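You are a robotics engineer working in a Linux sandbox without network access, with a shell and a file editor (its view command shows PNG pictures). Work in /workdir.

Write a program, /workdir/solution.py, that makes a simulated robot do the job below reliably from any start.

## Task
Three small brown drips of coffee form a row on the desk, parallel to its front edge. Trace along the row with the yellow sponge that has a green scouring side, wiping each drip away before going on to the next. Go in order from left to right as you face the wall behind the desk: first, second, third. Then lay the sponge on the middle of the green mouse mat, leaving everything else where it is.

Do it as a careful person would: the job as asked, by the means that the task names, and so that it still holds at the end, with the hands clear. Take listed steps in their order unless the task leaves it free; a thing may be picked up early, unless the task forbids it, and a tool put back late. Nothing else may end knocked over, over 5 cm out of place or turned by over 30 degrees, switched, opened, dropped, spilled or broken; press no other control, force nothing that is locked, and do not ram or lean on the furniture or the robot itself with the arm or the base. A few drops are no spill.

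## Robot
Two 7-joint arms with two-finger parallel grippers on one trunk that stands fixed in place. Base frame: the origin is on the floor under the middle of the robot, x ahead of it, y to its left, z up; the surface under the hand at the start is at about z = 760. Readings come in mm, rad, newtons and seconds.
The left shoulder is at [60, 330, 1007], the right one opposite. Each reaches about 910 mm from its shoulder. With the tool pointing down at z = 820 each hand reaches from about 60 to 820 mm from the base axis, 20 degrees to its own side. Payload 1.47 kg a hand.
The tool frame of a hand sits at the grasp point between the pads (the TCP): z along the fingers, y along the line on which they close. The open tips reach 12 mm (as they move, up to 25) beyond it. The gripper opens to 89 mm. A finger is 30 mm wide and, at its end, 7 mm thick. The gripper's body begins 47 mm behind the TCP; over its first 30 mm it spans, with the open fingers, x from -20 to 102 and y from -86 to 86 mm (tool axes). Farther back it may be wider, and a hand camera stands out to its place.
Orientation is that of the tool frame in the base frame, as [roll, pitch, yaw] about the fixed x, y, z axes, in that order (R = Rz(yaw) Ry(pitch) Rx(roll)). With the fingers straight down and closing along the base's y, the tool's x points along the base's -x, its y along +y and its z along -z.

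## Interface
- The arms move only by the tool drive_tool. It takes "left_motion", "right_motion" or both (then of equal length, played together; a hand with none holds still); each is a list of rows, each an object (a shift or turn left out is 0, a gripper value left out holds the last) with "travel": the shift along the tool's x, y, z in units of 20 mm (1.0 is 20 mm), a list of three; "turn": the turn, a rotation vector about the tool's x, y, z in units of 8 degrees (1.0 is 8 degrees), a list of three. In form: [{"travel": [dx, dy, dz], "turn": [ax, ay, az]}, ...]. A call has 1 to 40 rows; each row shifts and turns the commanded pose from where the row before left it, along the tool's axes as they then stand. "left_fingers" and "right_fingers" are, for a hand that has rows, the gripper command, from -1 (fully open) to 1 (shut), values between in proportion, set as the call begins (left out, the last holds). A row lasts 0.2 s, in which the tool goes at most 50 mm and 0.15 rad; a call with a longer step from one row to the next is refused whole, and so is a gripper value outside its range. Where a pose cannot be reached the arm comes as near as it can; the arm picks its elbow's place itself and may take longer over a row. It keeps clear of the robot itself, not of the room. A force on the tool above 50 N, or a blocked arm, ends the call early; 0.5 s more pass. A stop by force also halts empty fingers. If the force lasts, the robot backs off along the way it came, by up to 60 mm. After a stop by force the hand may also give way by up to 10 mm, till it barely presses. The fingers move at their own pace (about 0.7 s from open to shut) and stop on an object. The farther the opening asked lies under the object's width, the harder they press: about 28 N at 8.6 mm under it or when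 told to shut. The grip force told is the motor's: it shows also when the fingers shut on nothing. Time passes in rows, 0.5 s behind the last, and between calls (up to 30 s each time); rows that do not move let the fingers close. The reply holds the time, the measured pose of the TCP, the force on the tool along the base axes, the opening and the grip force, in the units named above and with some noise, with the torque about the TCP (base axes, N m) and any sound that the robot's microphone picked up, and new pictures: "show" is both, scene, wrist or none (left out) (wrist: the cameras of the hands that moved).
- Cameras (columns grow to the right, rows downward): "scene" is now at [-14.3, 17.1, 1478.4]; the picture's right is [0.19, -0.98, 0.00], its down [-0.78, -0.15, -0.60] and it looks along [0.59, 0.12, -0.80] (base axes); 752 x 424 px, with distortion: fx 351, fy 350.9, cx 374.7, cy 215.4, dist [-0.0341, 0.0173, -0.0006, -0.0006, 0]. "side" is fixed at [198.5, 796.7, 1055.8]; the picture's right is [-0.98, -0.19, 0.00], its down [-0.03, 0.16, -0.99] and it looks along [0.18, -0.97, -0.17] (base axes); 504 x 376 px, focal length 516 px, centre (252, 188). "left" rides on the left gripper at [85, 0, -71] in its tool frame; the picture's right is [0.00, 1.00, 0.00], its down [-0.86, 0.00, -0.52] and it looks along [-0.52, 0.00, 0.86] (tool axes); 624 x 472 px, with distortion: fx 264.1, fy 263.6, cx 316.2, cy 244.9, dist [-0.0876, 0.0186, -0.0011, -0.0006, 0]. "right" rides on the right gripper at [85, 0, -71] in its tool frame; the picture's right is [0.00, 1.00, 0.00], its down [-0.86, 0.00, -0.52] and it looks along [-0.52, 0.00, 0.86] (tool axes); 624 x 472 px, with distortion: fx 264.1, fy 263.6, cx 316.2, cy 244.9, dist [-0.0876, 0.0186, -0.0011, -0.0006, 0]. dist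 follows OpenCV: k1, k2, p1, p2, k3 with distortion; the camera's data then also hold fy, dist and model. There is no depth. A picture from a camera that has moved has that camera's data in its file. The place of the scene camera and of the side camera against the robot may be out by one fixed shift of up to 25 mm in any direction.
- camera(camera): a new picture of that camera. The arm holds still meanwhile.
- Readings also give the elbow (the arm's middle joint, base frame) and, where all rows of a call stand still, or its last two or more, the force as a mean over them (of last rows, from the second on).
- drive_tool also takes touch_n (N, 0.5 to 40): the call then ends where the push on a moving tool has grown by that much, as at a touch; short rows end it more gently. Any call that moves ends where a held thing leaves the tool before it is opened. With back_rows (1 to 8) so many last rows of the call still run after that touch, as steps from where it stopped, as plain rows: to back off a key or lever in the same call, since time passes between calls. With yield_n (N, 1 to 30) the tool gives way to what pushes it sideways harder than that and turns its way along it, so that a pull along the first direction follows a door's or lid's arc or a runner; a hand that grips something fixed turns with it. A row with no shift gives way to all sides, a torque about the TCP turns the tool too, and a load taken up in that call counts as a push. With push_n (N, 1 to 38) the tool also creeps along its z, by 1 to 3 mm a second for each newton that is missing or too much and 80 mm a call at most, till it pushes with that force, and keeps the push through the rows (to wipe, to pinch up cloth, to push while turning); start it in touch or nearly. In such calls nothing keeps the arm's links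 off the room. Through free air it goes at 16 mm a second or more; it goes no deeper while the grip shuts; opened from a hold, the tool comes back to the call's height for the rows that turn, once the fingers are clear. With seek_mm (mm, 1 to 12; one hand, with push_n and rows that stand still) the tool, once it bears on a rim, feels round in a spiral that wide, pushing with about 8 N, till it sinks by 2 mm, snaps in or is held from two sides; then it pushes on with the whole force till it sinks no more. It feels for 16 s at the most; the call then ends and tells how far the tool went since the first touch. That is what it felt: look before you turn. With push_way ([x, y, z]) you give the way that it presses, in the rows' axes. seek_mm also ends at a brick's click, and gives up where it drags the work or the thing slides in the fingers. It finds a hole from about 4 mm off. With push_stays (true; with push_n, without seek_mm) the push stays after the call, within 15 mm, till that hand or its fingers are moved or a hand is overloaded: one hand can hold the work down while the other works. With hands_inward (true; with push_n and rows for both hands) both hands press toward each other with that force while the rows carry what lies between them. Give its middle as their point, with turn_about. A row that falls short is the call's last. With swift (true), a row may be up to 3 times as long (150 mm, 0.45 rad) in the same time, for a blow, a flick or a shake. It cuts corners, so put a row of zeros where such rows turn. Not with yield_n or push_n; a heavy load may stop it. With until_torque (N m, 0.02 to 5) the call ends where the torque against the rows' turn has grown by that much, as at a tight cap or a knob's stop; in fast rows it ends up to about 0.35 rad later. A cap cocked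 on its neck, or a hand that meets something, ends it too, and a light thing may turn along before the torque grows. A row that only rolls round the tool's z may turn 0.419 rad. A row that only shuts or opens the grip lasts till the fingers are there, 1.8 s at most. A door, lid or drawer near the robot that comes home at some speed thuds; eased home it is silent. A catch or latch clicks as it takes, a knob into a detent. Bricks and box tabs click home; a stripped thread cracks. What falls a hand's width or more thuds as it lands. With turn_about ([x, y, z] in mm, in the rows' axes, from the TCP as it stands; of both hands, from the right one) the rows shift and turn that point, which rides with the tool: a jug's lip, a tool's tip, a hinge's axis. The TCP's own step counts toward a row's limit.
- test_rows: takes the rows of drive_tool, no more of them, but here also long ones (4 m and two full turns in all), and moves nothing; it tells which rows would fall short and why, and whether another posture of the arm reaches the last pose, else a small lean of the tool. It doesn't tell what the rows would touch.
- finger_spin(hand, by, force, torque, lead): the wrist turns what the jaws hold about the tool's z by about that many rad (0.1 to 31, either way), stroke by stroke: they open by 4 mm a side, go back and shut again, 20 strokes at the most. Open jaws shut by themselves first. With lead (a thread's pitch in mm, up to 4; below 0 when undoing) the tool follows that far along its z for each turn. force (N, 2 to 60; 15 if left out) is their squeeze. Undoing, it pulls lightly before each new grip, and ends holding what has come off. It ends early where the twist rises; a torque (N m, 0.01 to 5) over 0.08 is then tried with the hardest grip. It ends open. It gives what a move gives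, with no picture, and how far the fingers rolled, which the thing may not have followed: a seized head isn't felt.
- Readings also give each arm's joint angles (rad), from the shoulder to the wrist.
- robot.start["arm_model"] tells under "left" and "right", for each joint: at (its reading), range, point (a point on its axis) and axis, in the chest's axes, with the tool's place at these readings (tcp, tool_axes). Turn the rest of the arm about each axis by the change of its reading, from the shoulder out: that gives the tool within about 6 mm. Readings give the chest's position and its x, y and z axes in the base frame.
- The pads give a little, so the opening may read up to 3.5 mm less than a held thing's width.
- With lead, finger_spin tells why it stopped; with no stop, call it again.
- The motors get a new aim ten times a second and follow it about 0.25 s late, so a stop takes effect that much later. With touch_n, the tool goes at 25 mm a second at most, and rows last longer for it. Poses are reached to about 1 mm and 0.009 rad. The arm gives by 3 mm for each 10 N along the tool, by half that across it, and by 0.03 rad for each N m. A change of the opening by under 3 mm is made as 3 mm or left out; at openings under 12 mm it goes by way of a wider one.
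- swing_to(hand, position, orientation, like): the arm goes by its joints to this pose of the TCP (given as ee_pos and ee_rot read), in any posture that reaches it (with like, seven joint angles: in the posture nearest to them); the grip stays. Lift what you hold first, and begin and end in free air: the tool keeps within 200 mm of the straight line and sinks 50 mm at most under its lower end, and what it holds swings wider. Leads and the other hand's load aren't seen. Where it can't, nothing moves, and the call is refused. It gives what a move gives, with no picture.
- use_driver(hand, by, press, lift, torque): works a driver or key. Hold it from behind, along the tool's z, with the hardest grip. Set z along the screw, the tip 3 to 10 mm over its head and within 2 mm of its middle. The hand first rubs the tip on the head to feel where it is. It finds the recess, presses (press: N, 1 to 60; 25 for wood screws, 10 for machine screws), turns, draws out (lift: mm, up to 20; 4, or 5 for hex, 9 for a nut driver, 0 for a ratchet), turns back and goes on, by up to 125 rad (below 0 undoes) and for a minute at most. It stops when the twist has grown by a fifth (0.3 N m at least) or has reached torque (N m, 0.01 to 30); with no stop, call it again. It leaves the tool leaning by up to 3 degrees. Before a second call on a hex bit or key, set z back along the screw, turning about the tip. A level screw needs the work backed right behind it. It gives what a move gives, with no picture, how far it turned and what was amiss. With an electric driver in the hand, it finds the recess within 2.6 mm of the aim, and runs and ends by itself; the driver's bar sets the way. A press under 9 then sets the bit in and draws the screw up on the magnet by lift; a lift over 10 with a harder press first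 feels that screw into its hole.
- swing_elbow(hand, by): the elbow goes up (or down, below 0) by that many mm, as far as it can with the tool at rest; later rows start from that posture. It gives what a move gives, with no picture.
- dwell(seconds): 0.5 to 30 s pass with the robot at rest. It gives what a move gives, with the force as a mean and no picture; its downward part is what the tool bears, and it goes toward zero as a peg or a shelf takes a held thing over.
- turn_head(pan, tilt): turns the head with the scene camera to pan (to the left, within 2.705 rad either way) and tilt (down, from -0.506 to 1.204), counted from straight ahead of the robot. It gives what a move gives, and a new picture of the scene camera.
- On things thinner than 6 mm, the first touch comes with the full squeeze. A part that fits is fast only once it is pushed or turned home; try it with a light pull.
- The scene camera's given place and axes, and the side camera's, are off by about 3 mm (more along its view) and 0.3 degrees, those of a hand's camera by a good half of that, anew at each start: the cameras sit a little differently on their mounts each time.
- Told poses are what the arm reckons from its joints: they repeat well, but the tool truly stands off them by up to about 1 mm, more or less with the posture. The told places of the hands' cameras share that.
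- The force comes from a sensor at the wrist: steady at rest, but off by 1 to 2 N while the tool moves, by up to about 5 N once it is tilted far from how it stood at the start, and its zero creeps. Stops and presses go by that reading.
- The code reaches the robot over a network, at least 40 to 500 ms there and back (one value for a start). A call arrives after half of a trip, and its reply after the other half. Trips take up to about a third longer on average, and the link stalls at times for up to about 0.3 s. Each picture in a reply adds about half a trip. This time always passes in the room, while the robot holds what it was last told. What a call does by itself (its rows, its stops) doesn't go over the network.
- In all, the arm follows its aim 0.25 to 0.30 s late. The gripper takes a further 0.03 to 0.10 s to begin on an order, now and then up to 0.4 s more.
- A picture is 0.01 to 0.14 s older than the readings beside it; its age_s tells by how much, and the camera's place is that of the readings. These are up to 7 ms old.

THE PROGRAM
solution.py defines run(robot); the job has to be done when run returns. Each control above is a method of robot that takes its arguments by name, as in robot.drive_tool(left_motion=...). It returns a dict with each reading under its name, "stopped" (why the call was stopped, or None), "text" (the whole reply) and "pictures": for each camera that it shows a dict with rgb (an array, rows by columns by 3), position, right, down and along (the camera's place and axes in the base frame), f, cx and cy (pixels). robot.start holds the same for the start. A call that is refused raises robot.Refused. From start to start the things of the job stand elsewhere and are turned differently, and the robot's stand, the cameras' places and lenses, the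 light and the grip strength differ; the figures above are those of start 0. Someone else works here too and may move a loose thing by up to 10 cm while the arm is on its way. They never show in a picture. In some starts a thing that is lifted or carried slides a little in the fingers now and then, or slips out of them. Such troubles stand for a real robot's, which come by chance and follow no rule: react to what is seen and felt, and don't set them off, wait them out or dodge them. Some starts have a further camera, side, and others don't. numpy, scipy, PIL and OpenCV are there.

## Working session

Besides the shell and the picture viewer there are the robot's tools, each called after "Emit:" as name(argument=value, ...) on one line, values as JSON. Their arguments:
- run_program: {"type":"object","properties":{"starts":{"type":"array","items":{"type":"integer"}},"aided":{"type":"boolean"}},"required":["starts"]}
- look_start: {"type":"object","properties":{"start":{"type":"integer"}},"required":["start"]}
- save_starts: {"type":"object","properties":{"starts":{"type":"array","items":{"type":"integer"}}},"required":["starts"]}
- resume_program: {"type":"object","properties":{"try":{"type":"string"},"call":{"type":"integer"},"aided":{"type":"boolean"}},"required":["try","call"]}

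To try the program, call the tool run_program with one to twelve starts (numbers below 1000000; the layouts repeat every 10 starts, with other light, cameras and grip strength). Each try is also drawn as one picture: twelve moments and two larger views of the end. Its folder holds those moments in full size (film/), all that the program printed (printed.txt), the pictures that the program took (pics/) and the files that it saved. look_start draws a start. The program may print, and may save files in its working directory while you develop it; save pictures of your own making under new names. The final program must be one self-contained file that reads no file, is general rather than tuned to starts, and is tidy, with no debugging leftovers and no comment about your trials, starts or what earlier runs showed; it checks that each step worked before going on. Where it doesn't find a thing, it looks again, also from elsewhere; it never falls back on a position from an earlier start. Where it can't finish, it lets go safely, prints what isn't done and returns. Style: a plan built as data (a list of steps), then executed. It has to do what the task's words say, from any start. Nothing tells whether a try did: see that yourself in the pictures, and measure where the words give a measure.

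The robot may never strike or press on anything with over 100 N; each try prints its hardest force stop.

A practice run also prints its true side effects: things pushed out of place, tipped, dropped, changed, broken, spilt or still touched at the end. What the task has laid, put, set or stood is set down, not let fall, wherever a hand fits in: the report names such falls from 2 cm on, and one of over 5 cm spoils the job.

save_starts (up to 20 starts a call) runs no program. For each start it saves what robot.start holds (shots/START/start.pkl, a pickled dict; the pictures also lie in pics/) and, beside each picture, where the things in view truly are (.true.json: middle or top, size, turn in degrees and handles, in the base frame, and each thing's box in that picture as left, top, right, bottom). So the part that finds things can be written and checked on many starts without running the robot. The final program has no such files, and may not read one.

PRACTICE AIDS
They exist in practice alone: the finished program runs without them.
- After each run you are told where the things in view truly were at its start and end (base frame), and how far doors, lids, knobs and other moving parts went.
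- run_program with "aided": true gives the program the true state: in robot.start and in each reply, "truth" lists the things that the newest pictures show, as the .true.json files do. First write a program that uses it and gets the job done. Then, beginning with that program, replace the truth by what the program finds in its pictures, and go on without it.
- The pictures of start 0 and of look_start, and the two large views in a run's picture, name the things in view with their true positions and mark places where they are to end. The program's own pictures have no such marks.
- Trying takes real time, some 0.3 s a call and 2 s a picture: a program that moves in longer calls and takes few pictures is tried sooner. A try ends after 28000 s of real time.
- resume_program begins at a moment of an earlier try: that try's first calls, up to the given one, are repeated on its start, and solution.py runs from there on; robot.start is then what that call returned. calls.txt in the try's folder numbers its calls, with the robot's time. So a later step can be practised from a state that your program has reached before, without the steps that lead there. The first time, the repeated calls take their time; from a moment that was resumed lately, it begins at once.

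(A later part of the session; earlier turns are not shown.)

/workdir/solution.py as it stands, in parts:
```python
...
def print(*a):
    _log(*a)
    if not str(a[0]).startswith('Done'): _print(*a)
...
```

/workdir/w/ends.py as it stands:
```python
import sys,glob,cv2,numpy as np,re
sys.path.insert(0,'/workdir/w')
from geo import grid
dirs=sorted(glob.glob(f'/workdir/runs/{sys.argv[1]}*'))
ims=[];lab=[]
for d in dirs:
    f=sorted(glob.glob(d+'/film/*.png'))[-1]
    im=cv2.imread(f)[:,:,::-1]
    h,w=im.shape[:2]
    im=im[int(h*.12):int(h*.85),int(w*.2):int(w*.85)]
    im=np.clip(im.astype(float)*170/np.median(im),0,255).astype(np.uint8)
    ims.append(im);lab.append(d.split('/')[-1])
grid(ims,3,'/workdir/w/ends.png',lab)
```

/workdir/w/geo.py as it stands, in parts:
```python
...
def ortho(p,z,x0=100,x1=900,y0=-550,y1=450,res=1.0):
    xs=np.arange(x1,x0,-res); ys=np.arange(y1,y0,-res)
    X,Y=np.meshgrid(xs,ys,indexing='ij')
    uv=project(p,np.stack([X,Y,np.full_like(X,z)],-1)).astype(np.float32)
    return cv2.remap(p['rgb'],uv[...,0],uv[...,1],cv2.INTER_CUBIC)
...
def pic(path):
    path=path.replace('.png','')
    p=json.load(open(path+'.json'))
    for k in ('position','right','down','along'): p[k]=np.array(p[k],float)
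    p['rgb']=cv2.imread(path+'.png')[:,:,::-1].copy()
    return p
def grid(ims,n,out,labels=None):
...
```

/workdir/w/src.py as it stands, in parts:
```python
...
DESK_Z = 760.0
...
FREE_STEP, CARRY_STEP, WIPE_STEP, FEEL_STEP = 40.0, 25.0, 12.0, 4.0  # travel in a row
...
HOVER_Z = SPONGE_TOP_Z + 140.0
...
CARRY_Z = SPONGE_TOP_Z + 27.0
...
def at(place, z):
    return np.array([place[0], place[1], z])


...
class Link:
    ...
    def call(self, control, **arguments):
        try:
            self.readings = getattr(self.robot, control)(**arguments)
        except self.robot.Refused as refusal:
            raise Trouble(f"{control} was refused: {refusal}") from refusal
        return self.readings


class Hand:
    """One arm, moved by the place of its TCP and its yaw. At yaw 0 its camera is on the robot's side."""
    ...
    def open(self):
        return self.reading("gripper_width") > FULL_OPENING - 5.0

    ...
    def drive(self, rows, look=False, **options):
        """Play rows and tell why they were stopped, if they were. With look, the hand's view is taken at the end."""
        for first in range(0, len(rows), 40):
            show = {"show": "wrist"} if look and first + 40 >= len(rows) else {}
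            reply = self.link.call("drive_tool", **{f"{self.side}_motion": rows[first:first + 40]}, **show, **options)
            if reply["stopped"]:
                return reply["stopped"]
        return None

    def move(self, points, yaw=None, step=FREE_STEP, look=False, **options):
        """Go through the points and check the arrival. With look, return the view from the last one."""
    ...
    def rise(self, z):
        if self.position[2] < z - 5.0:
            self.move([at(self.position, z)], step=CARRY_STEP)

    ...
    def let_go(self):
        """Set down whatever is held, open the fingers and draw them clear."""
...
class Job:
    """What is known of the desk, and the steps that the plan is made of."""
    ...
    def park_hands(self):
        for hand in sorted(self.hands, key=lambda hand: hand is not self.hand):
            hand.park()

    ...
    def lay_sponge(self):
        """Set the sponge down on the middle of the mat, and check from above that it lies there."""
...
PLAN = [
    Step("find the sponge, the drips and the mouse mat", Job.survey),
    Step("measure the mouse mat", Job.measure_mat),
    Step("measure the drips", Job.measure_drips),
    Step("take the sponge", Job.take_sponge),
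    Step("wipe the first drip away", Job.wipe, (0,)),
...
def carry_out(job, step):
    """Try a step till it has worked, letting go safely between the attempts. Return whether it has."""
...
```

```bash
cd /workdir && python w/ends.py 019; grep -h "lies_at" runs/019_start*/log.txt | sort | uniq -c; grep -h "inspect_drip" runs/019_start*/log.txt | sort | uniq -c
python - <<'E'
s = open('w/src.py').read()
s = s.replace('''"""Play rows and tell why they were stopped, if they were. With look, the hand's view is taken at the end."""''','''"""Play rows and tell why they were stopped, if they were. With look, take a picture at the end."""''')
open('w/src.py','w').write(s)
E
cat > w/p_cling.py <<'E'

def run(robot):
    global WRIST_RANGE
    WRIST_RANGE = (140.0, 590.0)
    job = Job(robot); h = job.hands[0]
    rel = Hand.release
    def r2(self):
        r = rel(self); print('release ->', r, self.position, [x['centre'] for x in job.link.readings.get('truth', []) if x['name'] == 'sponge']); return r
    Hand.release = r2
    print(h.holding, h.position)
    h.let_go()
    h.move([at(h.position, HOVER_Z)], look=True)
    print(h.position, [x['centre'] for x in job.link.readings.get('truth', []) if x['name'] == 'sponge'])
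E
cat w/src.py w/p_cling.py > solution.py
```

```text
      7       lies_at {'lengthwise': 45.0} True
      1       lies_at {} False
     10       lies_at {} True
      1       inspect_drip specks 0 clean 0.91
      3       inspect_drip specks 0 clean 0.97
      2       inspect_drip specks 0 clean 0.98
      5       inspect_drip specks 0 clean 0.99
      7       inspect_drip specks 0 clean 1.00
```

Emit:
resume_program(try="017_start7", call=34, aided=true)

```text
start 7: the program ran to its end; ended at 97 s after 2 calls; force stops 0; side effects: sponge was let fall 3 cm into its place; picture: runs/020_start7/film.png
truly, at the start (base frame, mm): sponge middle [407.0, -192.0, 776.0]; green mouse mat top [745.0, -60.0, 762.0], turned -90.0 degrees; cream spotted bow hair clip middle [563.0, 258.0, 772.0], turned -2.0 degrees; cream spotted bow hair clip jaw middle [560.0, 253.0, 767.0], turned to -0.0 degrees (shut 0.0, open 24.0); silver bow hair clip middle [571.0, 233.0, 767.0], turned -33.0 degrees; silver bow hair clip jaw middle [568.0, 234.0, 761.0], turned to -0.0 degrees (shut 0.0, open 24.0); pink bear hair clip middle [591.0, 282.0, 768.0], turned -89.0 degrees; long pale pink hair clip middle [612.0, 262.0, 766.0], turned 1.0 degrees; long pale pink hair clip jaw middle [611.0, 262.0, 761.0], turned to -0.0 degrees (shut 0.0, open 24.0); black flat hair clip jaw middle [634.0, 306.0, 776.0], turned to -0.0 degrees (shut 0.0, open 26.0); blue star hair clip middle [627.0, 289.0, 767.0], turned -99.0 degrees; pink flat hair clip jaw middle [632.0, 231.0, 772.0], turned to -0.0 degrees (shut 0.0, open 26.0); pink flat hair clip middle [625.0, 232.0, 766.0], turned 171.0 degrees; lilac flower hair clip middle [641.0, 261.0, 773.0], turned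 12.0 degrees; blue star hair clip jaw middle [626.0, 289.0, 761.0], turned to -0.0 degrees (shut 0.0, open 24.0); black flat hair clip middle [640.0, 302.0, 771.0], turned -38.0 degrees
truly, at the end (base frame, mm): sponge middle [758.0, -24.0, 778.0]; green mouse mat top [745.0, -60.0, 762.0], turned -90.0 degrees; green mouse mat middle [776.0, -55.0, 761.0], turned -92.0 degrees; white face mask middle [849.0, -74.0, 763.0], its own corners [[825.0, -32.0, 762.0], [819.0, -154.0, 764.0], [871.0, -161.0, 763.0], [874.0, 13.0, 764.0]], 100% lying open; clear phone case middle [915.0, -115.0, 840.0], turned 0.0 degrees; pink basket right handle middle [924.0, -67.0, 842.0], turned to -0.0 degrees (shut 0.0, open 100.0); dark sunglasses middle [902.0, -7.0, 820.0], turned -90.0 degrees; black glasses middle [920.0, -15.0, 844.0], turned -89.0 degrees; red sweet tin lid middle [808.0, -240.0, 849.0], turned -145.0 degrees; yellowed phone case middle [914.0, -126.0, 837.0], turned 0.0 degrees; blue basket left handle middle [921.0, -113.0, 842.0], turned to -0.0 degrees (shut 0.0, open 100.0); mask ear loop middle [848.0, -165.0, 786.0]; cotton bud tub lid middle [708.0, -250.0, 845.0], turned -155.0 degrees; black glasses left arm middle [924.0, -25.0, 833.0], turned to -0.0 degrees (shut 0.0, open 88.0); amber phone case middle [914.0, -137.0, 838.0], turned 0.0 degrees; dark sunglasses right arm middle [908.0, -7.0, 813.0], turned to 0.0 degrees (shut 0.0, open 88.0)
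truly, parts that move: cream spotted bow hair clip jaw turns from 0 (shut) to 24 (open) degrees: -0 at the start, -0 to -0 on the way, -0 at the end; silver bow hair clip jaw turns from 0 (shut) to 24 (open) degrees: -0 at the start, -0 to -0 on the way, -0 at the end; long pale pink hair clip jaw turns from 0 (shut) to 24 (open) degrees: -0 at the start, -0 to -0 on the way, -0 at the end; black flat hair clip jaw turns from 0 (shut) to 26 (open) degrees: -0 at the start, -0 to -0 on the way, -0 at the end; pink flat hair clip jaw turns from 0 (shut) to 26 (open) degrees: -0 at the start, -0 to -0 on the way, -0 at the end; blue star hair clip jaw turns from 0 (shut) to 24 (open) degrees: -0 at the start, -0 to -0 on the way, -0 at the end; pink plush hair clip jaw turns from 0 (shut) to 24 (open) degrees: -0 at the start, -0 to -0 on the way, -0 at the end; dark sunglasses left arm turns from 0 (shut) to 88 (open) degrees: -0 at the start, -0 to -0 on the way, -0 at the end
False [741.  -60.5 800.7]
[741.  -60.9 932.3] [[758.0, -24.0, 778.0]]
```

View /workdir/w/ends.png

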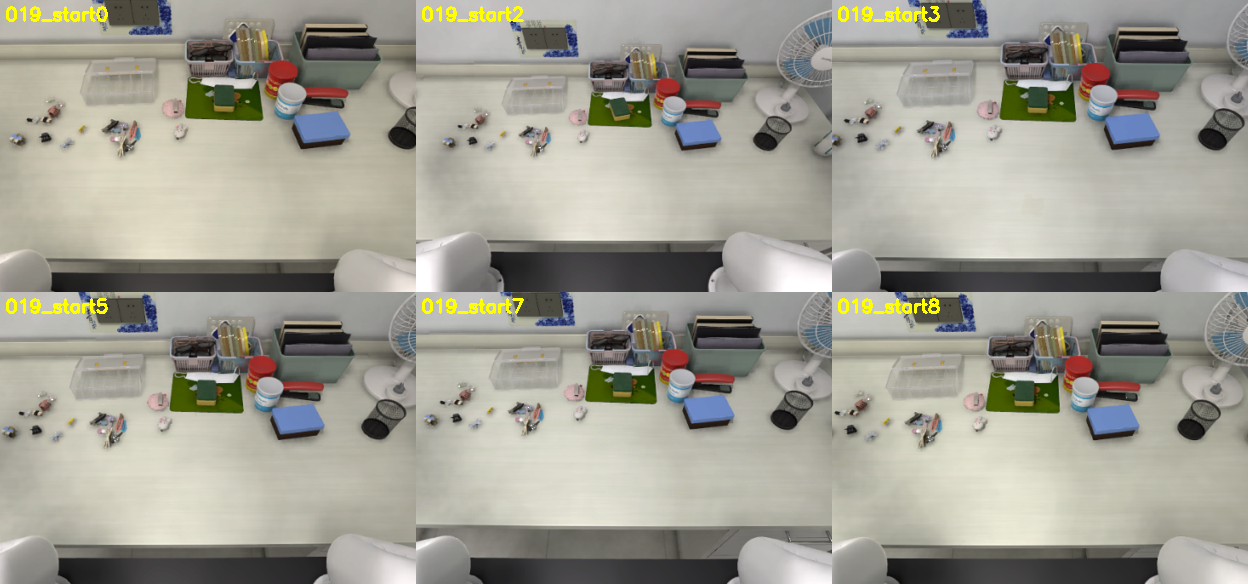

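```bash
cd /workdir && grep -l "clean 0.91" runs/019_start*/log.txt; grep -n -E "inspect_drip|overhang|FAULT|Trouble|Done|find_row" runs/019_start3/log.txt | cut -c1-170; ls runs/019_start3/film; python - <<'E'
import cv2,glob,numpy as np
fs=sorted(glob.glob('runs/019_start3/film/*.png'))
a=cv2.imread(fs[0]); b=cv2.imread(fs[-1]); print(a.shape)
def en(x):
    x=x.astype(np.float32); m=np.median(x[230:330,250:500].reshape(-1,3),0)
    return np.clip((x/m-1)*6*128+128,0,255).astype(np.uint8)
c=cv2.imread(sorted(glob.glob('runs/019_start5/film/*.png'))[-1])
cv2.imwrite('w/t.png',np.vstack([np.hstack([a,b]),np.hstack([en(c),en(b)])]))
E
```

```text
runs/019_start3/log.txt
9:      find_row [([330.9, 261.2], 56), ([334.9, 118.0], 52), ([331.8, -27.1], 48)]
14:Done: find the sponge, the drips and the mouse mat
17:Done: measure the mouse mat
19:      find_row [([326.1, 252.9], 57), ([330.7, 112.6], 55), ([327.5, -29.6], 52)]
20:Done: measure the drips
25:FAULT slide
29:Done: take the sponge
35:      overhang [18.7  0.1]
37:      overhang [15.8  0.1]
39:      overhang [14.9  0.1]
40:      inspect_drip specks 0 clean 0.91
41:Done: wipe the first drip away
42:FAULT drop_wipe
45:Trouble at 'wipe the second drip away': the right hand was stopped: (faked) the held thing left the tool
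61:      overhang [-0.9 -0. ]
63:      overhang [-2.3 -0. ]
65:      overhang [-2.4 -0. ]
66:      inspect_drip specks 0 clean 0.99
67:Done: wipe the second drip away
69:      overhang [-2.2 -0. ]
71:      overhang [-2.1 -0. ]
72:      inspect_drip specks 0 clean 0.97
73:Done: wipe the third drip away
89:Done: lay the sponge on the middle of the mouse mat
93:Done: move the hands clear
00_0s.png
01_12s.png
02_20s.png
03_28s.png
04_44s.png
05_56s.png
06_67s.png
07_79s.png
08_94s.png
09_102s.png
10_114s.png
11_124s.png
(400, 640, 3)
```

Emit:
resume_program(try="017_start7", call=36, aided=true)

```text
start 7: the program ran to its end; ended at 104 s after 4 calls; force stops 0; side effects: none; picture: runs/021_start7/film.png
truly, at the start (base frame, mm): sponge middle [407.0, -192.0, 776.0]; green mouse mat top [745.0, -60.0, 762.0], turned -90.0 degrees; cream spotted bow hair clip middle [563.0, 258.0, 772.0], turned -2.0 degrees; cream spotted bow hair clip jaw middle [560.0, 253.0, 767.0], turned to -0.0 degrees (shut 0.0, open 24.0); silver bow hair clip middle [571.0, 233.0, 767.0], turned -33.0 degrees; silver bow hair clip jaw middle [568.0, 234.0, 761.0], turned to -0.0 degrees (shut 0.0, open 24.0); pink bear hair clip middle [591.0, 282.0, 768.0], turned -89.0 degrees; long pale pink hair clip middle [612.0, 262.0, 766.0], turned 1.0 degrees; long pale pink hair clip jaw middle [611.0, 262.0, 761.0], turned to -0.0 degrees (shut 0.0, open 24.0); black flat hair clip jaw middle [634.0, 306.0, 776.0], turned to -0.0 degrees (shut 0.0, open 26.0); blue star hair clip middle [627.0, 289.0, 767.0], turned -99.0 degrees; pink flat hair clip jaw middle [632.0, 231.0, 772.0], turned to -0.0 degrees (shut 0.0, open 26.0); pink flat hair clip middle [625.0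, 232.0, 766.0], turned 171.0 degrees; lilac flower hair clip middle [641.0, 261.0, 773.0], turned 12.0 degrees; blue star hair clip jaw middle [626.0, 289.0, 761.0], turned to -0.0 degrees (shut 0.0, open 24.0); black flat hair clip middle [640.0, 302.0, 771.0], turned -38.0 degrees
truly, at the end (base frame, mm): sponge middle [751.0, -59.0, 778.0]; green mouse mat top [745.0, -60.0, 762.0], turned -90.0 degrees; green mouse mat middle [776.0, -55.0, 761.0], turned -92.0 degrees; white face mask middle [849.0, -74.0, 763.0], its own corners [[825.0, -32.0, 762.0], [819.0, -154.0, 764.0], [871.0, -161.0, 763.0], [874.0, 13.0, 764.0]], 100% lying open; clear phone case middle [915.0, -115.0, 840.0], turned 0.0 degrees; pink basket right handle middle [924.0, -67.0, 842.0], turned to -0.0 degrees (shut 0.0, open 100.0); dark sunglasses middle [902.0, -7.0, 820.0], turned -90.0 degrees; black glasses middle [920.0, -15.0, 844.0], turned -89.0 degrees; yellowed phone case middle [914.0, -126.0, 837.0], turned 0.0 degrees; red sweet tin lid middle [808.0, -240.0, 849.0], turned -145.0 degrees; blue basket left handle middle [921.0, -113.0, 842.0], turned to -0.0 degrees (shut 0.0, open 100.0); mask ear loop middle [848.0, -165.0, 786.0]; cotton bud tub lid middle [708.0, -250.0, 845.0], turned -155.0 degrees; black glasses left arm middle [924.0, -25.0, 833.0], turned to -0.0 degrees (shut 0.0, open 88.0); amber phone case middle [914.0, -137.0, 838.0], turned 0.0 degrees; dark sunglasses right arm middle [908.0, -7.0, 813.0], turned to 0.0 degrees (shut 0.0, open 88.0)
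truly, parts that move: cream spotted bow hair clip jaw turns from 0 (shut) to 24 (open) degrees: -0 at the start, -0 to -0 on the way, -0 at the end; silver bow hair clip jaw turns from 0 (shut) to 24 (open) degrees: -0 at the start, -0 to -0 on the way, -0 at the end; long pale pink hair clip jaw turns from 0 (shut) to 24 (open) degrees: -0 at the start, -0 to -0 on the way, -0 at the end; black flat hair clip jaw turns from 0 (shut) to 26 (open) degrees: -0 at the start, -0 to -0 on the way, -0 at the end; pink flat hair clip jaw turns from 0 (shut) to 26 (open) degrees: -0 at the start, -0 to -0 on the way, -0 at the end; blue star hair clip jaw turns from 0 (shut) to 24 (open) degrees: -0 at the start, -0 to -0 on the way, -0 at the end; pink plush hair clip jaw turns from 0 (shut) to 24 (open) degrees: -0 at the start, -0 to -0 on the way, -0 at the end; dark sunglasses left arm turns from 0 (shut) to 88 (open) degrees: -0 at the start, -0 to -0 on the way, -0 at the end
True [741.8 -60.3 803.9]
release -> True [740.9 -61.4 800.9] [[751.0, -59.0, 778.0]]
[741.2 -60.4 932.6] [[751.0, -59.0, 778.0]]
```

View /workdir/w/t.png

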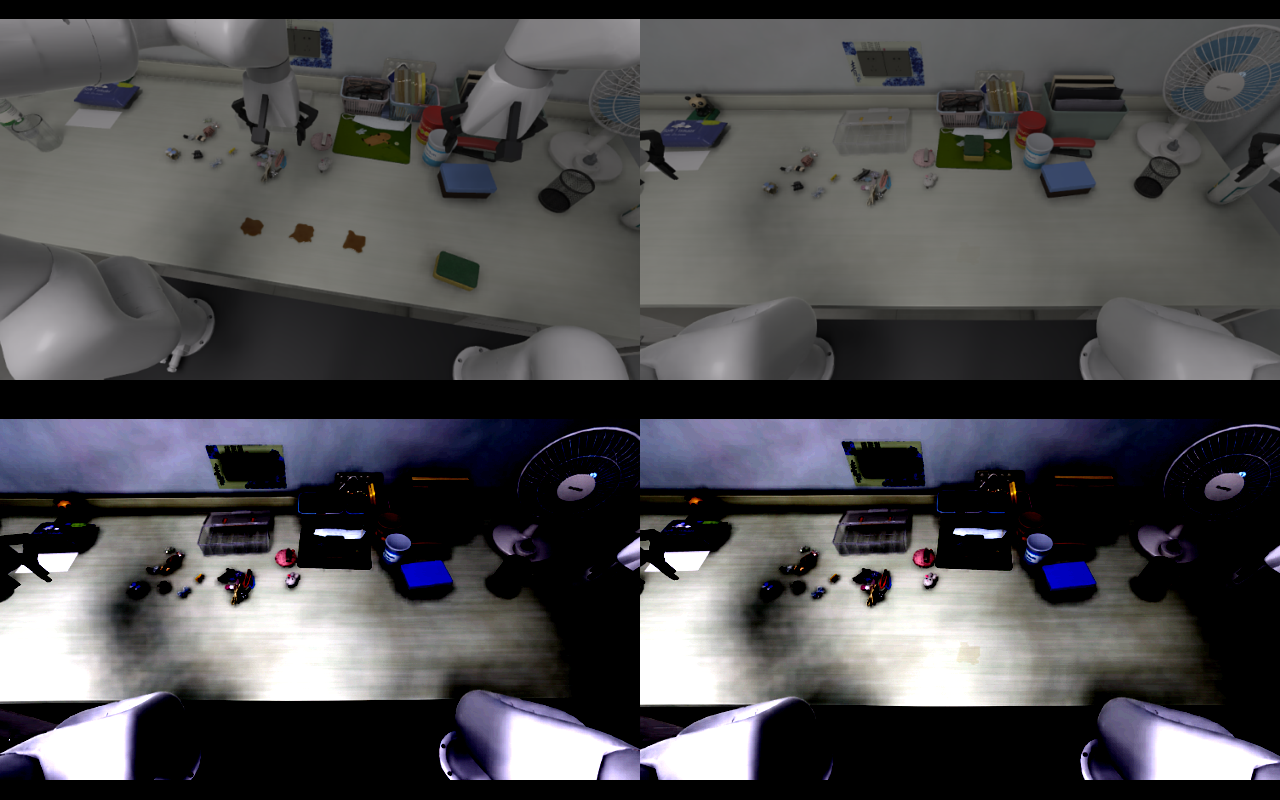

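```bash
cd /workdir && cat w/stain.py | head -40; ls runs/019_start3/pics | grep png | tr '\n' ' '; sed -n 29,75p runs/019_start3/log.txt | cut -c1-200
python - <<'E'
import cv2,glob,numpy as np
tiles=[]
for d in sorted(glob.glob('runs/0*_start*')):
    b=int(d[5:8])
    if b not in (8,9,10,11,13,19): continue
    f=sorted(glob.glob(d+'/film/*.png'))[-1]
    x=cv2.imread(f).astype(np.float32)[170:320,150:480]
    x=cv2.GaussianBlur(x,(0,0),1.0)
    c=np.log((x[...,2]+1)/(x[...,0]+1)); c-=np.median(c)
    t=np.clip(128+c*2500,0,255).astype(np.uint8)
    t=cv2.resize(t,None,fx=0.75,fy=0.75)
    cv2.putText(t,d[5:],(2,12),0,0.45,255,1)
    tiles.append(t)
while len(tiles)%6: tiles.append(0*tiles[0])
cv2.imwrite('w/t.png',np.vstack([np.hstack(tiles[i:i+6]) for i in range(0,len(tiles),6)]))
E
```

```text
from geo import *
import sys
def tint(im):
    f=cv2.GaussianBlur(im.astype(np.float32),(0,0),2)+1
    return np.log(f[...,0]/f[...,2])
def show(d,names,box,out,n=3,res=0.5,gain=0.3):
    ims=[]
    for k in names:
        p=pic(d+k); o=ortho(p,760,*box,res); t=tint(o); t-=np.median(t[o.sum(2)>150])
        v=cv2.applyColorMap(np.clip((t+0.05)/gain*255,0,255).astype(np.uint8),cv2.COLORMAP_JET)[:,:,::-1]
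        ims.append(np.vstack([o,v]))
    grid(ims,n,out,names)
if __name__=='__main__':
    show('../runs/003_start3/pics/',['014_right','015_right','017_right','020_right','023_right','026_right'],(270,390,60,360),'o.png')
000_left.png 000_right.png 000_scene.png 000_side.png 009_scene.png 012_right.png 014_right.png 015_right.png 017_right.png 019_right.png 027_right.png 029_right.png 030_right.png 039_right.png 040_right.png 041_right.png 049_right.png 050_right.png 052_right.png 053_right.png 055_right.png 057_right.png 064_right.png 068_right.png 069_right.png Done: take the sponge
  [36.4] drive r n=2 {} p=[286.6, -261.7, 816.6] r=[3.141, 0.0, 1.341] F=[-0.4, 0.3, 0.0] w=45.6 g=4.7 j=[0.22, -0.57, 0.09, 3.04, 0.08, 0.68, -1.1] 
  [44.3] drive r n=36 {} p=[329.6, 321.6, 819.0] r=[3.14, -0.007, 3.14] F=[-0.3, 0.3, 0.3] w=45.6 g=4.1 j=[1.1, 1.06, 0.17, 0.86, -0.15, 1.24, -1.91] 
  [46.2] drive r n=9 {'touch_n': 2.0} p=[329.9, 321.9, 806.2] r=[3.14, 0.002, -3.136] F=[0.0, 0.2, 1.4] w=46.0 g=5.1 j=[1.1, 1.07, 0.17, 0.88, -0.16, 1.2, -1.91] stopped in row 6 (right hand): the for
  [48.0] drive r n=5 {'push_n': 5.0} p=[329.8, 322.2, 803.4] r=[3.138, 0.003, -3.136] F=[0.2, 0.1, 3.1] w=46.4 g=5.8 j=[1.1, 1.07, 0.17, 0.88, -0.16, 1.2, -1.91] 
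  [49.4] drive r n=2 {'show': 'wrist', 'push_n': 5.0} p=[327.3, 322.2, 802.3] r=[-3.14, 0.002, -3.138] F=[1.7, -0.4, 3.6] w=46.4 g=5.3 j=[1.1, 1.08, 0.17, 0.87, -0.16, 1.2, -1.9] 
      overhang [18.7  0.1]
  [52.9] drive r n=13 {'show': 'wrist', 'push_n': 5.0} p=[306.8, 214.4, 800.9] r=[3.136, 0.002, -3.136] F=[-0.3, 2.6, 4.2] w=46.4 g=6.3 j=[0.97, 0.63, 0.21, 1.67, -0.16, 0.85, -1.9] 
      overhang [15.8  0.1]
  [55.9] drive r n=10 {'show': 'wrist', 'push_n': 5.0} p=[311.9, 318.8, 798.8] r=[-3.133, -0.002, -3.138] F=[-0.5, -3.0, 5.5] w=46.4 g=7.0 j=[1.1, 1.03, 0.2, 0.96, -0.19, 1.17, -1.86] 
      overhang [14.9  0.1]
      inspect_drip specks 0 clean 0.91
Done: wipe the first drip away
FAULT drop_wipe
  [59.4] drive r n=13 {'push_n': 5.0} p=[313.5, 176.8, 799.6] r=[3.131, 0.004, -3.135] F=[0.0, 3.3, 4.8] w=46.4 g=6.2 j=[0.88, 0.54, 0.26, 1.83, -0.18, 0.78, -1.92] 
  [61.9] drive r n=4 {'right_fingers': -0.7} p=[313.4, 177.9, 801.4] r=[3.124, 0.005, -3.133] F=[0.0, 0.3, 0.3] w=75.2 g=0.1 j=[0.87, 0.53, 0.26, 1.84, -0.18, 0.77, -1.92] 
Trouble at 'wipe the second drip away': the right hand was stopped: (faked) the held thing left the tool
  [63.7] drive r n=4 {'right_fingers': -1.0} p=[313.4, 177.8, 801.3] r=[3.124, 0.005, -3.133] F=[-0.1, 0.1, 0.4] w=88.8 g=0.0 j=[0.87, 0.53, 0.26, 1.84, -0.18, 0.77, -1.92] 
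  [65.0] drive r n=3 {} p=[314.9, 173.6, 831.7] r=[-3.124, -0.009, -3.133] F=[-0.3, 0.3, 0.3] w=88.8 g=0.0 j=[0.86, 0.5, 0.27, 1.79, -0.16, 0.9, -1.94] 
  [67.0] drive r n=6 {} p=[313.9, 173.5, 932.7] r=[-3.14, 0.0, -3.133] F=[-0.2, 0.2, 0.2] w=88.8 g=0.0 j=[0.83, 0.36, 0.31, 1.7, -0.12, 1.11, -1.97] 
  [68.1] drive r n=2 {'show': 'wrist'} p=[313.5, 178.6, 931.7] r=[-3.14, 0.0, -3.133] F=[-0.1, 0.2, 0.2] w=88.8 g=0.0 j=[0.84, 0.37, 0.31, 1.68, -0.13, 1.11, -1.96] 
      find_sponge [329.4 179.1] yaw 0.7 92x63
  [69.8] drive r n=4 {'show': 'wrist'} p=[329.9, 179.0, 837.2] r=[3.14, 0.002, -3.133] F=[-0.1, 0.1, 0.5] w=88.8 g=0.0 j=[0.83, 0.51, 0.29, 1.76, -0.18, 0.9, -1.95] 
      find_sponge [329.3 178.8] yaw 1.0 95x64
  [72.8] drive r n=6 {'show': 'wrist', 'touch_n': 4.0} p=[329.6, 178.7, 791.9] r=[3.14, 0.0, -3.123] F=[0.0, 0.0, 0.4] w=88.8 g=0.0 j=[0.86, 0.58, 0.26, 1.78, -0.19, 0.8, -1.95] 
      lies_at {} True
  [74.9] drive r n=4 {'right_fingers': 0.01} p=[329.8, 179.5, 794.6] r=[3.137, 0.002, -3.122] F=[-0.1, -0.3, 3.7] w=46.8 g=7.2 j=[0.86, 0.58, 0.26, 1.78, -0.19, 0.8, -1.95] 
  [76.1] drive r n=2 {} p=[329.1, 179.3, 816.5] r=[3.139, 0.0, -3.122] F=[-0.1, -0.1, 0.2] w=46.4 g=6.7 j=[0.85, 0.54, 0.27, 1.77, -0.18, 0.85, -1.96] 
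  [77.2] drive r n=2 {} p=[330.6, 182.9, 818.9] r=[-3.135, 0.0, -3.14] F=[-0.2, -0.2, 0.1] w=46.4 g=6.6 j=[0.86, 0.56, 0.26, 1.74, -0.18, 0.87, -1.94] 
  [79.5] drive r n=9 {'touch_n': 2.0} p=[330.9, 183.8, 797.4] r=[3.14, 0.0, -3.139] F=[0.0, 0.0, 1.5] w=46.8 g=6.9 j=[0.86, 0.59, 0.26, 1.76, -0.2, 0.82, -1.93] stopped in row 8 (right hand): the forc
  [81.2] drive r n=5 {'push_n': 5.0} p=[330.5, 183.6, 795.1] r=[3.138, 0.002, -3.139] F=[0.1, -0.2, 3.5] w=46.8 g=7.5 j=[0.86, 0.59, 0.26, 1.76, -0.2, 0.81, -1.93] 
  [82.4] drive r n=2 {'show': 'wrist', 'push_n': 5.0} p=[330.2, 183.2, 794.9] r=[3.136, 0.002, -3.14] F=[0.6, 0.1, 3.5] w=46.8 g=8.2 j=[0.86, 0.59, 0.26, 1.76, -0.2, 0.81, -1.93] 
      overhang [-0.9 -0. ]
  [85.7] drive r n=12 {'show': 'wrist', 'push_n': 5.0} p=[332.1, 75.6, 793.4] r=[3.14, -0.003, -3.13] F=[-0.2, 2.9, 4.0] w=46.8 g=8.0 j=[0.69, 0.35, 0.29, 2.16, -0.15, 0.65, -2.07] 
      overhang [-2.3 -0. ]
  [88.6] drive r n=10 {'show': 'wrist', 'push_n': 5.0} p=[332.5, 179.8, 792.6] r=[-3.126, -0.003, -3.141] F=[-0.1, -3.1, 5.3] w=46.8 g=8.3 j=[0.83, 0.61, 0.29, 1.75, -0.23, 0.83, -1.92] 
      overhang [-2.4 -0. ]
      inspect_drip specks 0 clean 0.99
Done: wipe the second drip away
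  [93.9] drive r n=22 {'show': 'wrist', 'push_n': 5.0} p=[331.9, -62.6, 791.8] r=[3.126, 0.005, -3.138] F=[-0.1, 3.6, 5.4] w=46.8 g=7.7 j=[0.45, 0.05, 0.32, 2.58, -0.02, 0.5, -2.36] 
      overhang [-2.2 -0. ]
  [96.8] drive r n=10 {'show': 'wrist', 'push_n': 5.0} p=[330.0, 35.6, 792.0] r=[-3.128, -0.007, -3.138] F=[0.3, -3.3, 5.3] w=46.8 g=8.3 j=[0.58, 0.27, 0.36, 2.28, -0.16, 0.63, -2.09] 
      overhang [-2.1 -0. ]
      inspect_drip specks 0 clean 0.97
Done: wipe the third drip away
  [98.3] drive r n=3 {} p=[329.6, 36.7, 817.5] r=[3.138, 0.001, -3.129] F=[-0.2, 0.0, 0.1] w=46.4 g=6.4 j=[0.56, 0.2, 0.38, 2.29, -0.12, 0.66, -2.13] 
  [102.0] drive r n=15 {'show': 'wrist'} p=[643.7, -50.7, 818.4] r=[3.14, 0.002, 3.091] F=[-0.1, 0.1, 0.0] w=46.4 g=6.0 j=[0.31, 0.77, 0.19, 1.38, -0.16, 1.01, -2.56] 
```

View /workdir/w/t.png

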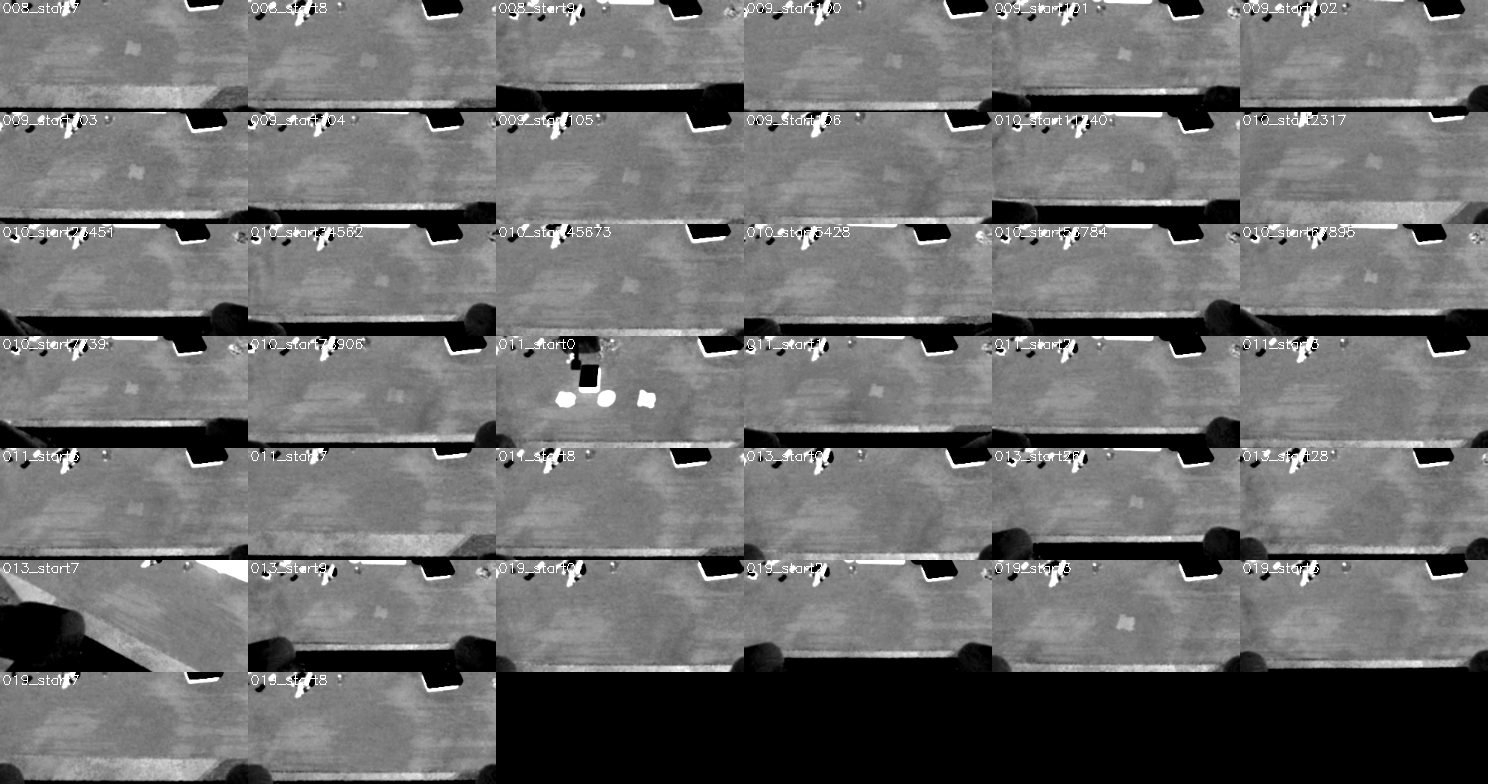

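```bash
cd /workdir && cat w/geo.py; cat > w/p_dry.py <<'E'

def run(robot):
    job = Job(robot)
    for step in PLAN[:7]:
        assert carry_out(job, step)
    h = job.hand
    t0 = job.link.readings['time']
    c = job.row.centre
    h.rise(CARRY_Z)
    h.move([at(c + [-60, 0], DESK_Z + 260)], job.row.yaw, CARRY_STEP)
    import pickle
    out = []
    for k in range(9):
        r = job.link.call('camera', camera=h.side)
        out.append((r['time'] - t0, r['pictures'][h.side]))
        job.link.call('dwell', seconds=4.0)
    pickle.dump((out, [d.outline for d in job.row.drips]), open('dry.pkl', 'wb'))
    job.lay_sponge(); job.park_hands()
E
cat w/src.py w/p_dry.py > solution.py
```

```text
import numpy as np, cv2, pickle
def load(s): return pickle.load(open(f'/workdir/shots/{s}/start.pkl','rb'))
def project(p,P):
    d=np.asarray(P,float)-p['position']
    z=d@p['along']; x=d@p['right']/z; y=d@p['down']/z
    k1,k2,p1,p2,k3=p.get('dist',[0]*5)
    r2=x*x+y*y; g=1+k1*r2+k2*r2*r2+k3*r2**3
    xd=x*g+2*p1*x*y+p2*(r2+2*x*x); yd=y*g+p1*(r2+2*y*y)+2*p2*x*y
    return np.stack([p['f']*xd+p['cx'],p.get('fy',p['f'])*yd+p['cy']],-1)
def ortho(p,z,x0=100,x1=900,y0=-550,y1=450,res=1.0):
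    xs=np.arange(x1,x0,-res); ys=np.arange(y1,y0,-res)
    X,Y=np.meshgrid(xs,ys,indexing='ij')
    uv=project(p,np.stack([X,Y,np.full_like(X,z)],-1)).astype(np.float32)
    return cv2.remap(p['rgb'],uv[...,0],uv[...,1],cv2.INTER_CUBIC)
import json, glob, os
def pic(path):
    path=path.replace('.png','')
    p=json.load(open(path+'.json'))
    for k in ('position','right','down','along'): p[k]=np.array(p[k],float)
    p['rgb']=cv2.imread(path+'.png')[:,:,::-1].copy()
    return p
def grid(ims,n,out,labels=None):
    h=max(i.shape[0] for i in ims); w=max(i.shape[1] for i in ims)
    cells=[]
    for k,i in enumerate(ims):
        c=np.zeros((h,w,3),np.uint8); c[:i.shape[0],:i.shape[1]]=i if i.ndim==3 else i[...,None]
        if labels: cv2.putText(c,str(labels[k]),(5,20),0,0.6,(255,255,0),2)
        cells.append(c)
    while len(cells)%n: cells.append(np.zeros((h,w,3),np.uint8))
    cv2.imwrite(out,np.vstack([np.hstack(cells[i:i+n]) for i in range(0,len(cells),n)])[:,:,::-1])
```

Emit:
run_program(starts=[3], aided=true)

```text
start 3: the program crashed; ended at 76 s after 29 calls; force stops 0; side effects: sponge is still touched; picture: runs/022_start3/film.png
truly, at the start (base frame, mm): sponge middle [282.0, -280.0, 776.0]; green mouse mat top [695.0, -60.0, 762.0], turned -90.0 degrees; silver bow hair clip middle [521.0, 233.0, 767.0], turned -33.0 degrees; cream spotted bow hair clip middle [513.0, 258.0, 772.0], turned -2.0 degrees; cream spotted bow hair clip jaw middle [510.0, 253.0, 767.0], turned to -0.0 degrees (shut 0.0, open 24.0); silver bow hair clip jaw middle [518.0, 234.0, 761.0], turned to -0.0 degrees (shut 0.0, open 24.0); white plush rabbit middle [565.0, 88.0, 777.0]; pink bear hair clip middle [541.0, 282.0, 768.0], turned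 -89.0 degrees; pink flat hair clip jaw middle [582.0, 231.0, 772.0], turned to -0.0 degrees (shut 0.0, open 26.0); pink flat hair clip middle [575.0, 232.0, 766.0], turned 171.0 degrees; white plush rabbit hair clip middle [566.0, 87.0, 765.0], turned -22.0 degrees; long pale pink hair clip middle [562.0, 262.0, 766.0], turned 1.0 degrees; blue flat hair clip middle [573.0, 221.0, 761.0], turned -167.0 degrees; blue flat hair clip jaw middle [581.0, 223.0, 765.0], turned to -0.0 degrees (shut 0.0, open 26.0); long pale pink hair clip jaw middle [561.0, 262.0, 761.0], turned to -0.0 degrees (shut 0.0, open 24.0); lilac flower hair clip middle [591.0, 261.0, 773.0], turned 12.0 degrees
truly, at the end (base frame, mm): sponge middle [270.0, 112.0, 997.0]; green mouse mat top [695.0, -60.0, 762.0], turned -90.0 degrees; blue butterfly claw hair clip jaw middle [536.0, 572.0, 781.0], turned to -0.0 degrees (shut 0.0, open 52.0); silver bow hair clip middle [521.0, 233.0, 767.0], turned -33.0 degrees; cream spotted bow hair clip middle [513.0, 258.0, 772.0], turned -2.0 degrees; cream spotted bow hair clip jaw middle [510.0, 253.0, 767.0], turned to -0.0 degrees (shut 0.0, open 24.0); blue butterfly claw hair clip middle [536.0, 572.0, 767.0], turned -115.0 degrees; silver bow hair clip jaw middle [518.0, 234.0, 761.0], turned to -0.0 degrees (shut 0.0, open 24.0); white plush rabbit middle [565.0, 88.0, 777.0]; black claw hair clip jaw middle [548.0, 494.0, 774.0], turned to -0.0 degrees (shut 0.0, open 52.0); white plush rabbit hair clip middle [566.0, 87.0, 765.0], turned -22.0 degrees; black claw hair clip middle [546.0, 494.0, 765.0], turned -70.0 degrees; blue bow hair clip middle [524.0, 423.0, 767.0], turned -32.0 degrees; pink bear hair clip middle [541.0, 282.0,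 768.0], turned -89.0 degrees; blue flat hair clip middle [573.0, 221.0, 761.0], turned -167.0 degrees; long pale pink hair clip middle [562.0, 262.0, 766.0], turned 1.0 degrees
truly, parts that move: cream spotted bow hair clip jaw turns from 0 (shut) to 24 (open) degrees: -0 at the start, -0 to -0 on the way, -0 at the end; silver bow hair clip jaw turns from 0 (shut) to 24 (open) degrees: -0 at the start, -0 to -0 on the way, -0 at the end; pink flat hair clip jaw turns from 0 (shut) to 26 (open) degrees: -0 at the start, -0 to -0 on the way, -0 at the end; blue flat hair clip jaw turns from 0 (shut) to 26 (open) degrees: -0 at the start, -0 to -0 on the way, -0 at the end; long pale pink hair clip jaw turns from 0 (shut) to 24 (open) degrees: -0 at the start, -0 to -0 on the way, -0 at the end; black flat hair clip jaw turns from 0 (shut) to 26 (open) degrees: -0 at the start, -0 to -0 on the way, -0 at the end; blue star hair clip jaw turns from 0 (shut) to 24 (open) degrees: -0 at the start, -0 to -0 on the way, -0 at the end; blue butterfly claw hair clip jaw turns from 0 (shut) to 52 (open) degrees: -0 at the start, -0 to -0 on the way, -0 at the end
Traceback (most recent call last):
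  File "solution.py", line 718, in run
    out.append((r['time'] - t0, r['pictures'][h.side]))
                ~^^^^^^^^
KeyError: 'time'
```

```bash
cd /workdir && tail -6 runs/022_start3/calls.txt; cat > w/p_dry.py <<'E'

def run(robot):
    job = Job(robot); h = job.hand
    for k in range(10):
        h.drive([{}], look=True)
        print(job.link.readings['time'])
        job.link.call('dwell', seconds=3.0)
E
cat w/src.py w/p_dry.py > solution.py
```

```text
24 63.3 s drive_tool
25 68.6 s drive_tool
26 71.5 s drive_tool
27 73.0 s drive_tool
28 75.8 s drive_tool
29 76.0 s camera
```

Emit:
resume_program(try="022_start3", call=28)

```text
start 3: the program ran to its end; ended at 124 s after 20 calls; force stops 0; side effects: sponge is still touched; picture: runs/023_start3/film.png
truly, at the start (base frame, mm): sponge middle [282.0, -280.0, 776.0]; green mouse mat top [695.0, -60.0, 762.0], turned -90.0 degrees; silver bow hair clip middle [521.0, 233.0, 767.0], turned -33.0 degrees; cream spotted bow hair clip middle [513.0, 258.0, 772.0], turned -2.0 degrees; cream spotted bow hair clip jaw middle [510.0, 253.0, 767.0], turned to -0.0 degrees (shut 0.0, open 24.0); silver bow hair clip jaw middle [518.0, 234.0, 761.0], turned to -0.0 degrees (shut 0.0, open 24.0); white plush rabbit middle [565.0, 88.0, 777.0]; pink bear hair clip middle [541.0, 282.0, 768.0], turned -89.0 degrees; pink flat hair clip jaw middle [582.0, 231.0, 772.0], turned to -0.0 degrees (shut 0.0, open 26.0); pink flat hair clip middle [575.0, 232.0, 766.0], turned 171.0 degrees; white plush rabbit hair clip middle [566.0, 87.0, 765.0], turned -22.0 degrees; long pale pink hair clip middle [562.0, 262.0, 766.0], turned 1.0 degrees; blue flat hair clip middle [573.0, 221.0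, 761.0], turned -167.0 degrees; blue flat hair clip jaw middle [581.0, 223.0, 765.0], turned to -0.0 degrees (shut 0.0, open 26.0); long pale pink hair clip jaw middle [561.0, 262.0, 761.0], turned to -0.0 degrees (shut 0.0, open 24.0); lilac flower hair clip middle [591.0, 261.0, 773.0], turned 12.0 degrees
truly, at the end (base frame, mm): sponge middle [270.0, 112.0, 997.0]; green mouse mat top [695.0, -60.0, 762.0], turned -90.0 degrees; blue butterfly claw hair clip jaw middle [536.0, 572.0, 781.0], turned to -0.0 degrees (shut 0.0, open 52.0); silver bow hair clip middle [521.0, 233.0, 767.0], turned -33.0 degrees; cream spotted bow hair clip middle [513.0, 258.0, 772.0], turned -2.0 degrees; cream spotted bow hair clip jaw middle [510.0, 253.0, 767.0], turned to -0.0 degrees (shut 0.0, open 24.0); blue butterfly claw hair clip middle [536.0, 572.0, 767.0], turned -115.0 degrees; silver bow hair clip jaw middle [518.0, 234.0, 761.0], turned to -0.0 degrees (shut 0.0, open 24.0); white plush rabbit middle [565.0, 88.0, 777.0]; black claw hair clip jaw middle [548.0, 494.0, 774.0], turned to -0.0 degrees (shut 0.0, open 52.0); white plush rabbit hair clip middle [566.0, 87.0, 765.0], turned -22.0 degrees; black claw hair clip middle [546.0, 494.0, 765.0], turned -70.0 degrees; blue bow hair clip middle [524.0, 423.0, 767.0], turned -32.0 degrees; pink bear hair clip middle [541.0, 282.0, 768.0], turned -89.0 degrees; blue flat hair clip middle [573.0, 221.0, 761.0], turned -167.0 degrees; long pale pink hair clip middle [562.0, 262.0, 766.0], turned 1.0 degrees
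truly, parts that move: cream spotted bow hair clip jaw turns from 0 (shut) to 24 (open) degrees: -0 at the start, -0 to -0 on the way, -0 at the end; silver bow hair clip jaw turns from 0 (shut) to 24 (open) degrees: -0 at the start, -0 to -0 on the way, -0 at the end; pink flat hair clip jaw turns from 0 (shut) to 26 (open) degrees: -0 at the start, -0 to -0 on the way, -0 at the end; blue flat hair clip jaw turns from 0 (shut) to 26 (open) degrees: -0 at the start, -0 to -0 on the way, -0 at the end; long pale pink hair clip jaw turns from 0 (shut) to 24 (open) degrees: -0 at the start, -0 to -0 on the way, -0 at the end; black flat hair clip jaw turns from 0 (shut) to 26 (open) degrees: -0 at the start, -0 to -0 on the way, -0 at the end; blue star hair clip jaw turns from 0 (shut) to 24 (open) degrees: -0 at the start, -0 to -0 on the way, -0 at the end; blue butterfly claw hair clip jaw turns from 0 (shut) to 52 (open) degrees: -0 at the start, -0 to -0 on the way, -0 at the end
76.7
81.5
86.3
91.1
95.9
100.7
105.5
110.3
115.0
119.8
```

```bash
cd /workdir/w && ls ../runs/023_start3/pics | grep png | tr '\n' ' '; python - <<'E'
from geo import *
fs=sorted(glob.glob('../runs/023_start3/pics/*_right.png'))[-10:]
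ts=[76.7,81.5,86.3,91.1,95.9,100.7,105.5,110.3,115.0,119.8]
drips=[(326,253),(331,113),(327,-30)]
x0,x1,y0,y1=250,400,-110,330
ims=[];labs=[]
def tint(o):
    f=cv2.GaussianBlur(o.astype(np.float32),(0,0),2)+1
    return np.log(f[...,0]/f[...,2])
X,Y=np.meshgrid(np.arange(x1,x0,-1.),np.arange(y1,y0,-1.),indexing='ij')
for f,t in zip(fs,ts):
    o=ortho(pic(f),760,x0,x1,y0,y1,1.0); c=tint(o)
    vals=[]
    for dx,dy in drips:
        r=np.hypot(X-dx,Y-dy)
        vals.append(round(float(np.median(c[r<15])-np.median(c[(r>36)&(r<50)])),3))
    print(t,vals)
    v=np.clip(128+(c-np.median(c))*1500,0,255).astype(np.uint8)
    ims.append(np.vstack([o,np.dstack([v]*3)])); labs.append(t)
grid(ims[:9],3,'t.png',labs)
E
```

```text
042_right.png 044_right.png 047_right.png 050_right.png 052_right.png 055_right.png 058_right.png 060_right.png 063_right.png 066_right.png 76.7 [0.013, 0.147, 0.078]
81.5 [0.006, 0.177, 0.052]
86.3 [0.004, 0.145, 0.034]
91.1 [0.001, 0.158, 0.019]
95.9 [0.001, 0.156, 0.007]
100.7 [0.001, 0.165, 0.002]
105.5 [0.0, 0.155, 0.001]
110.3 [0.002, 0.158, 0.0]
115.0 [0.001, 0.157, -0.002]
119.8 [0.001, 0.165, -0.002]
```

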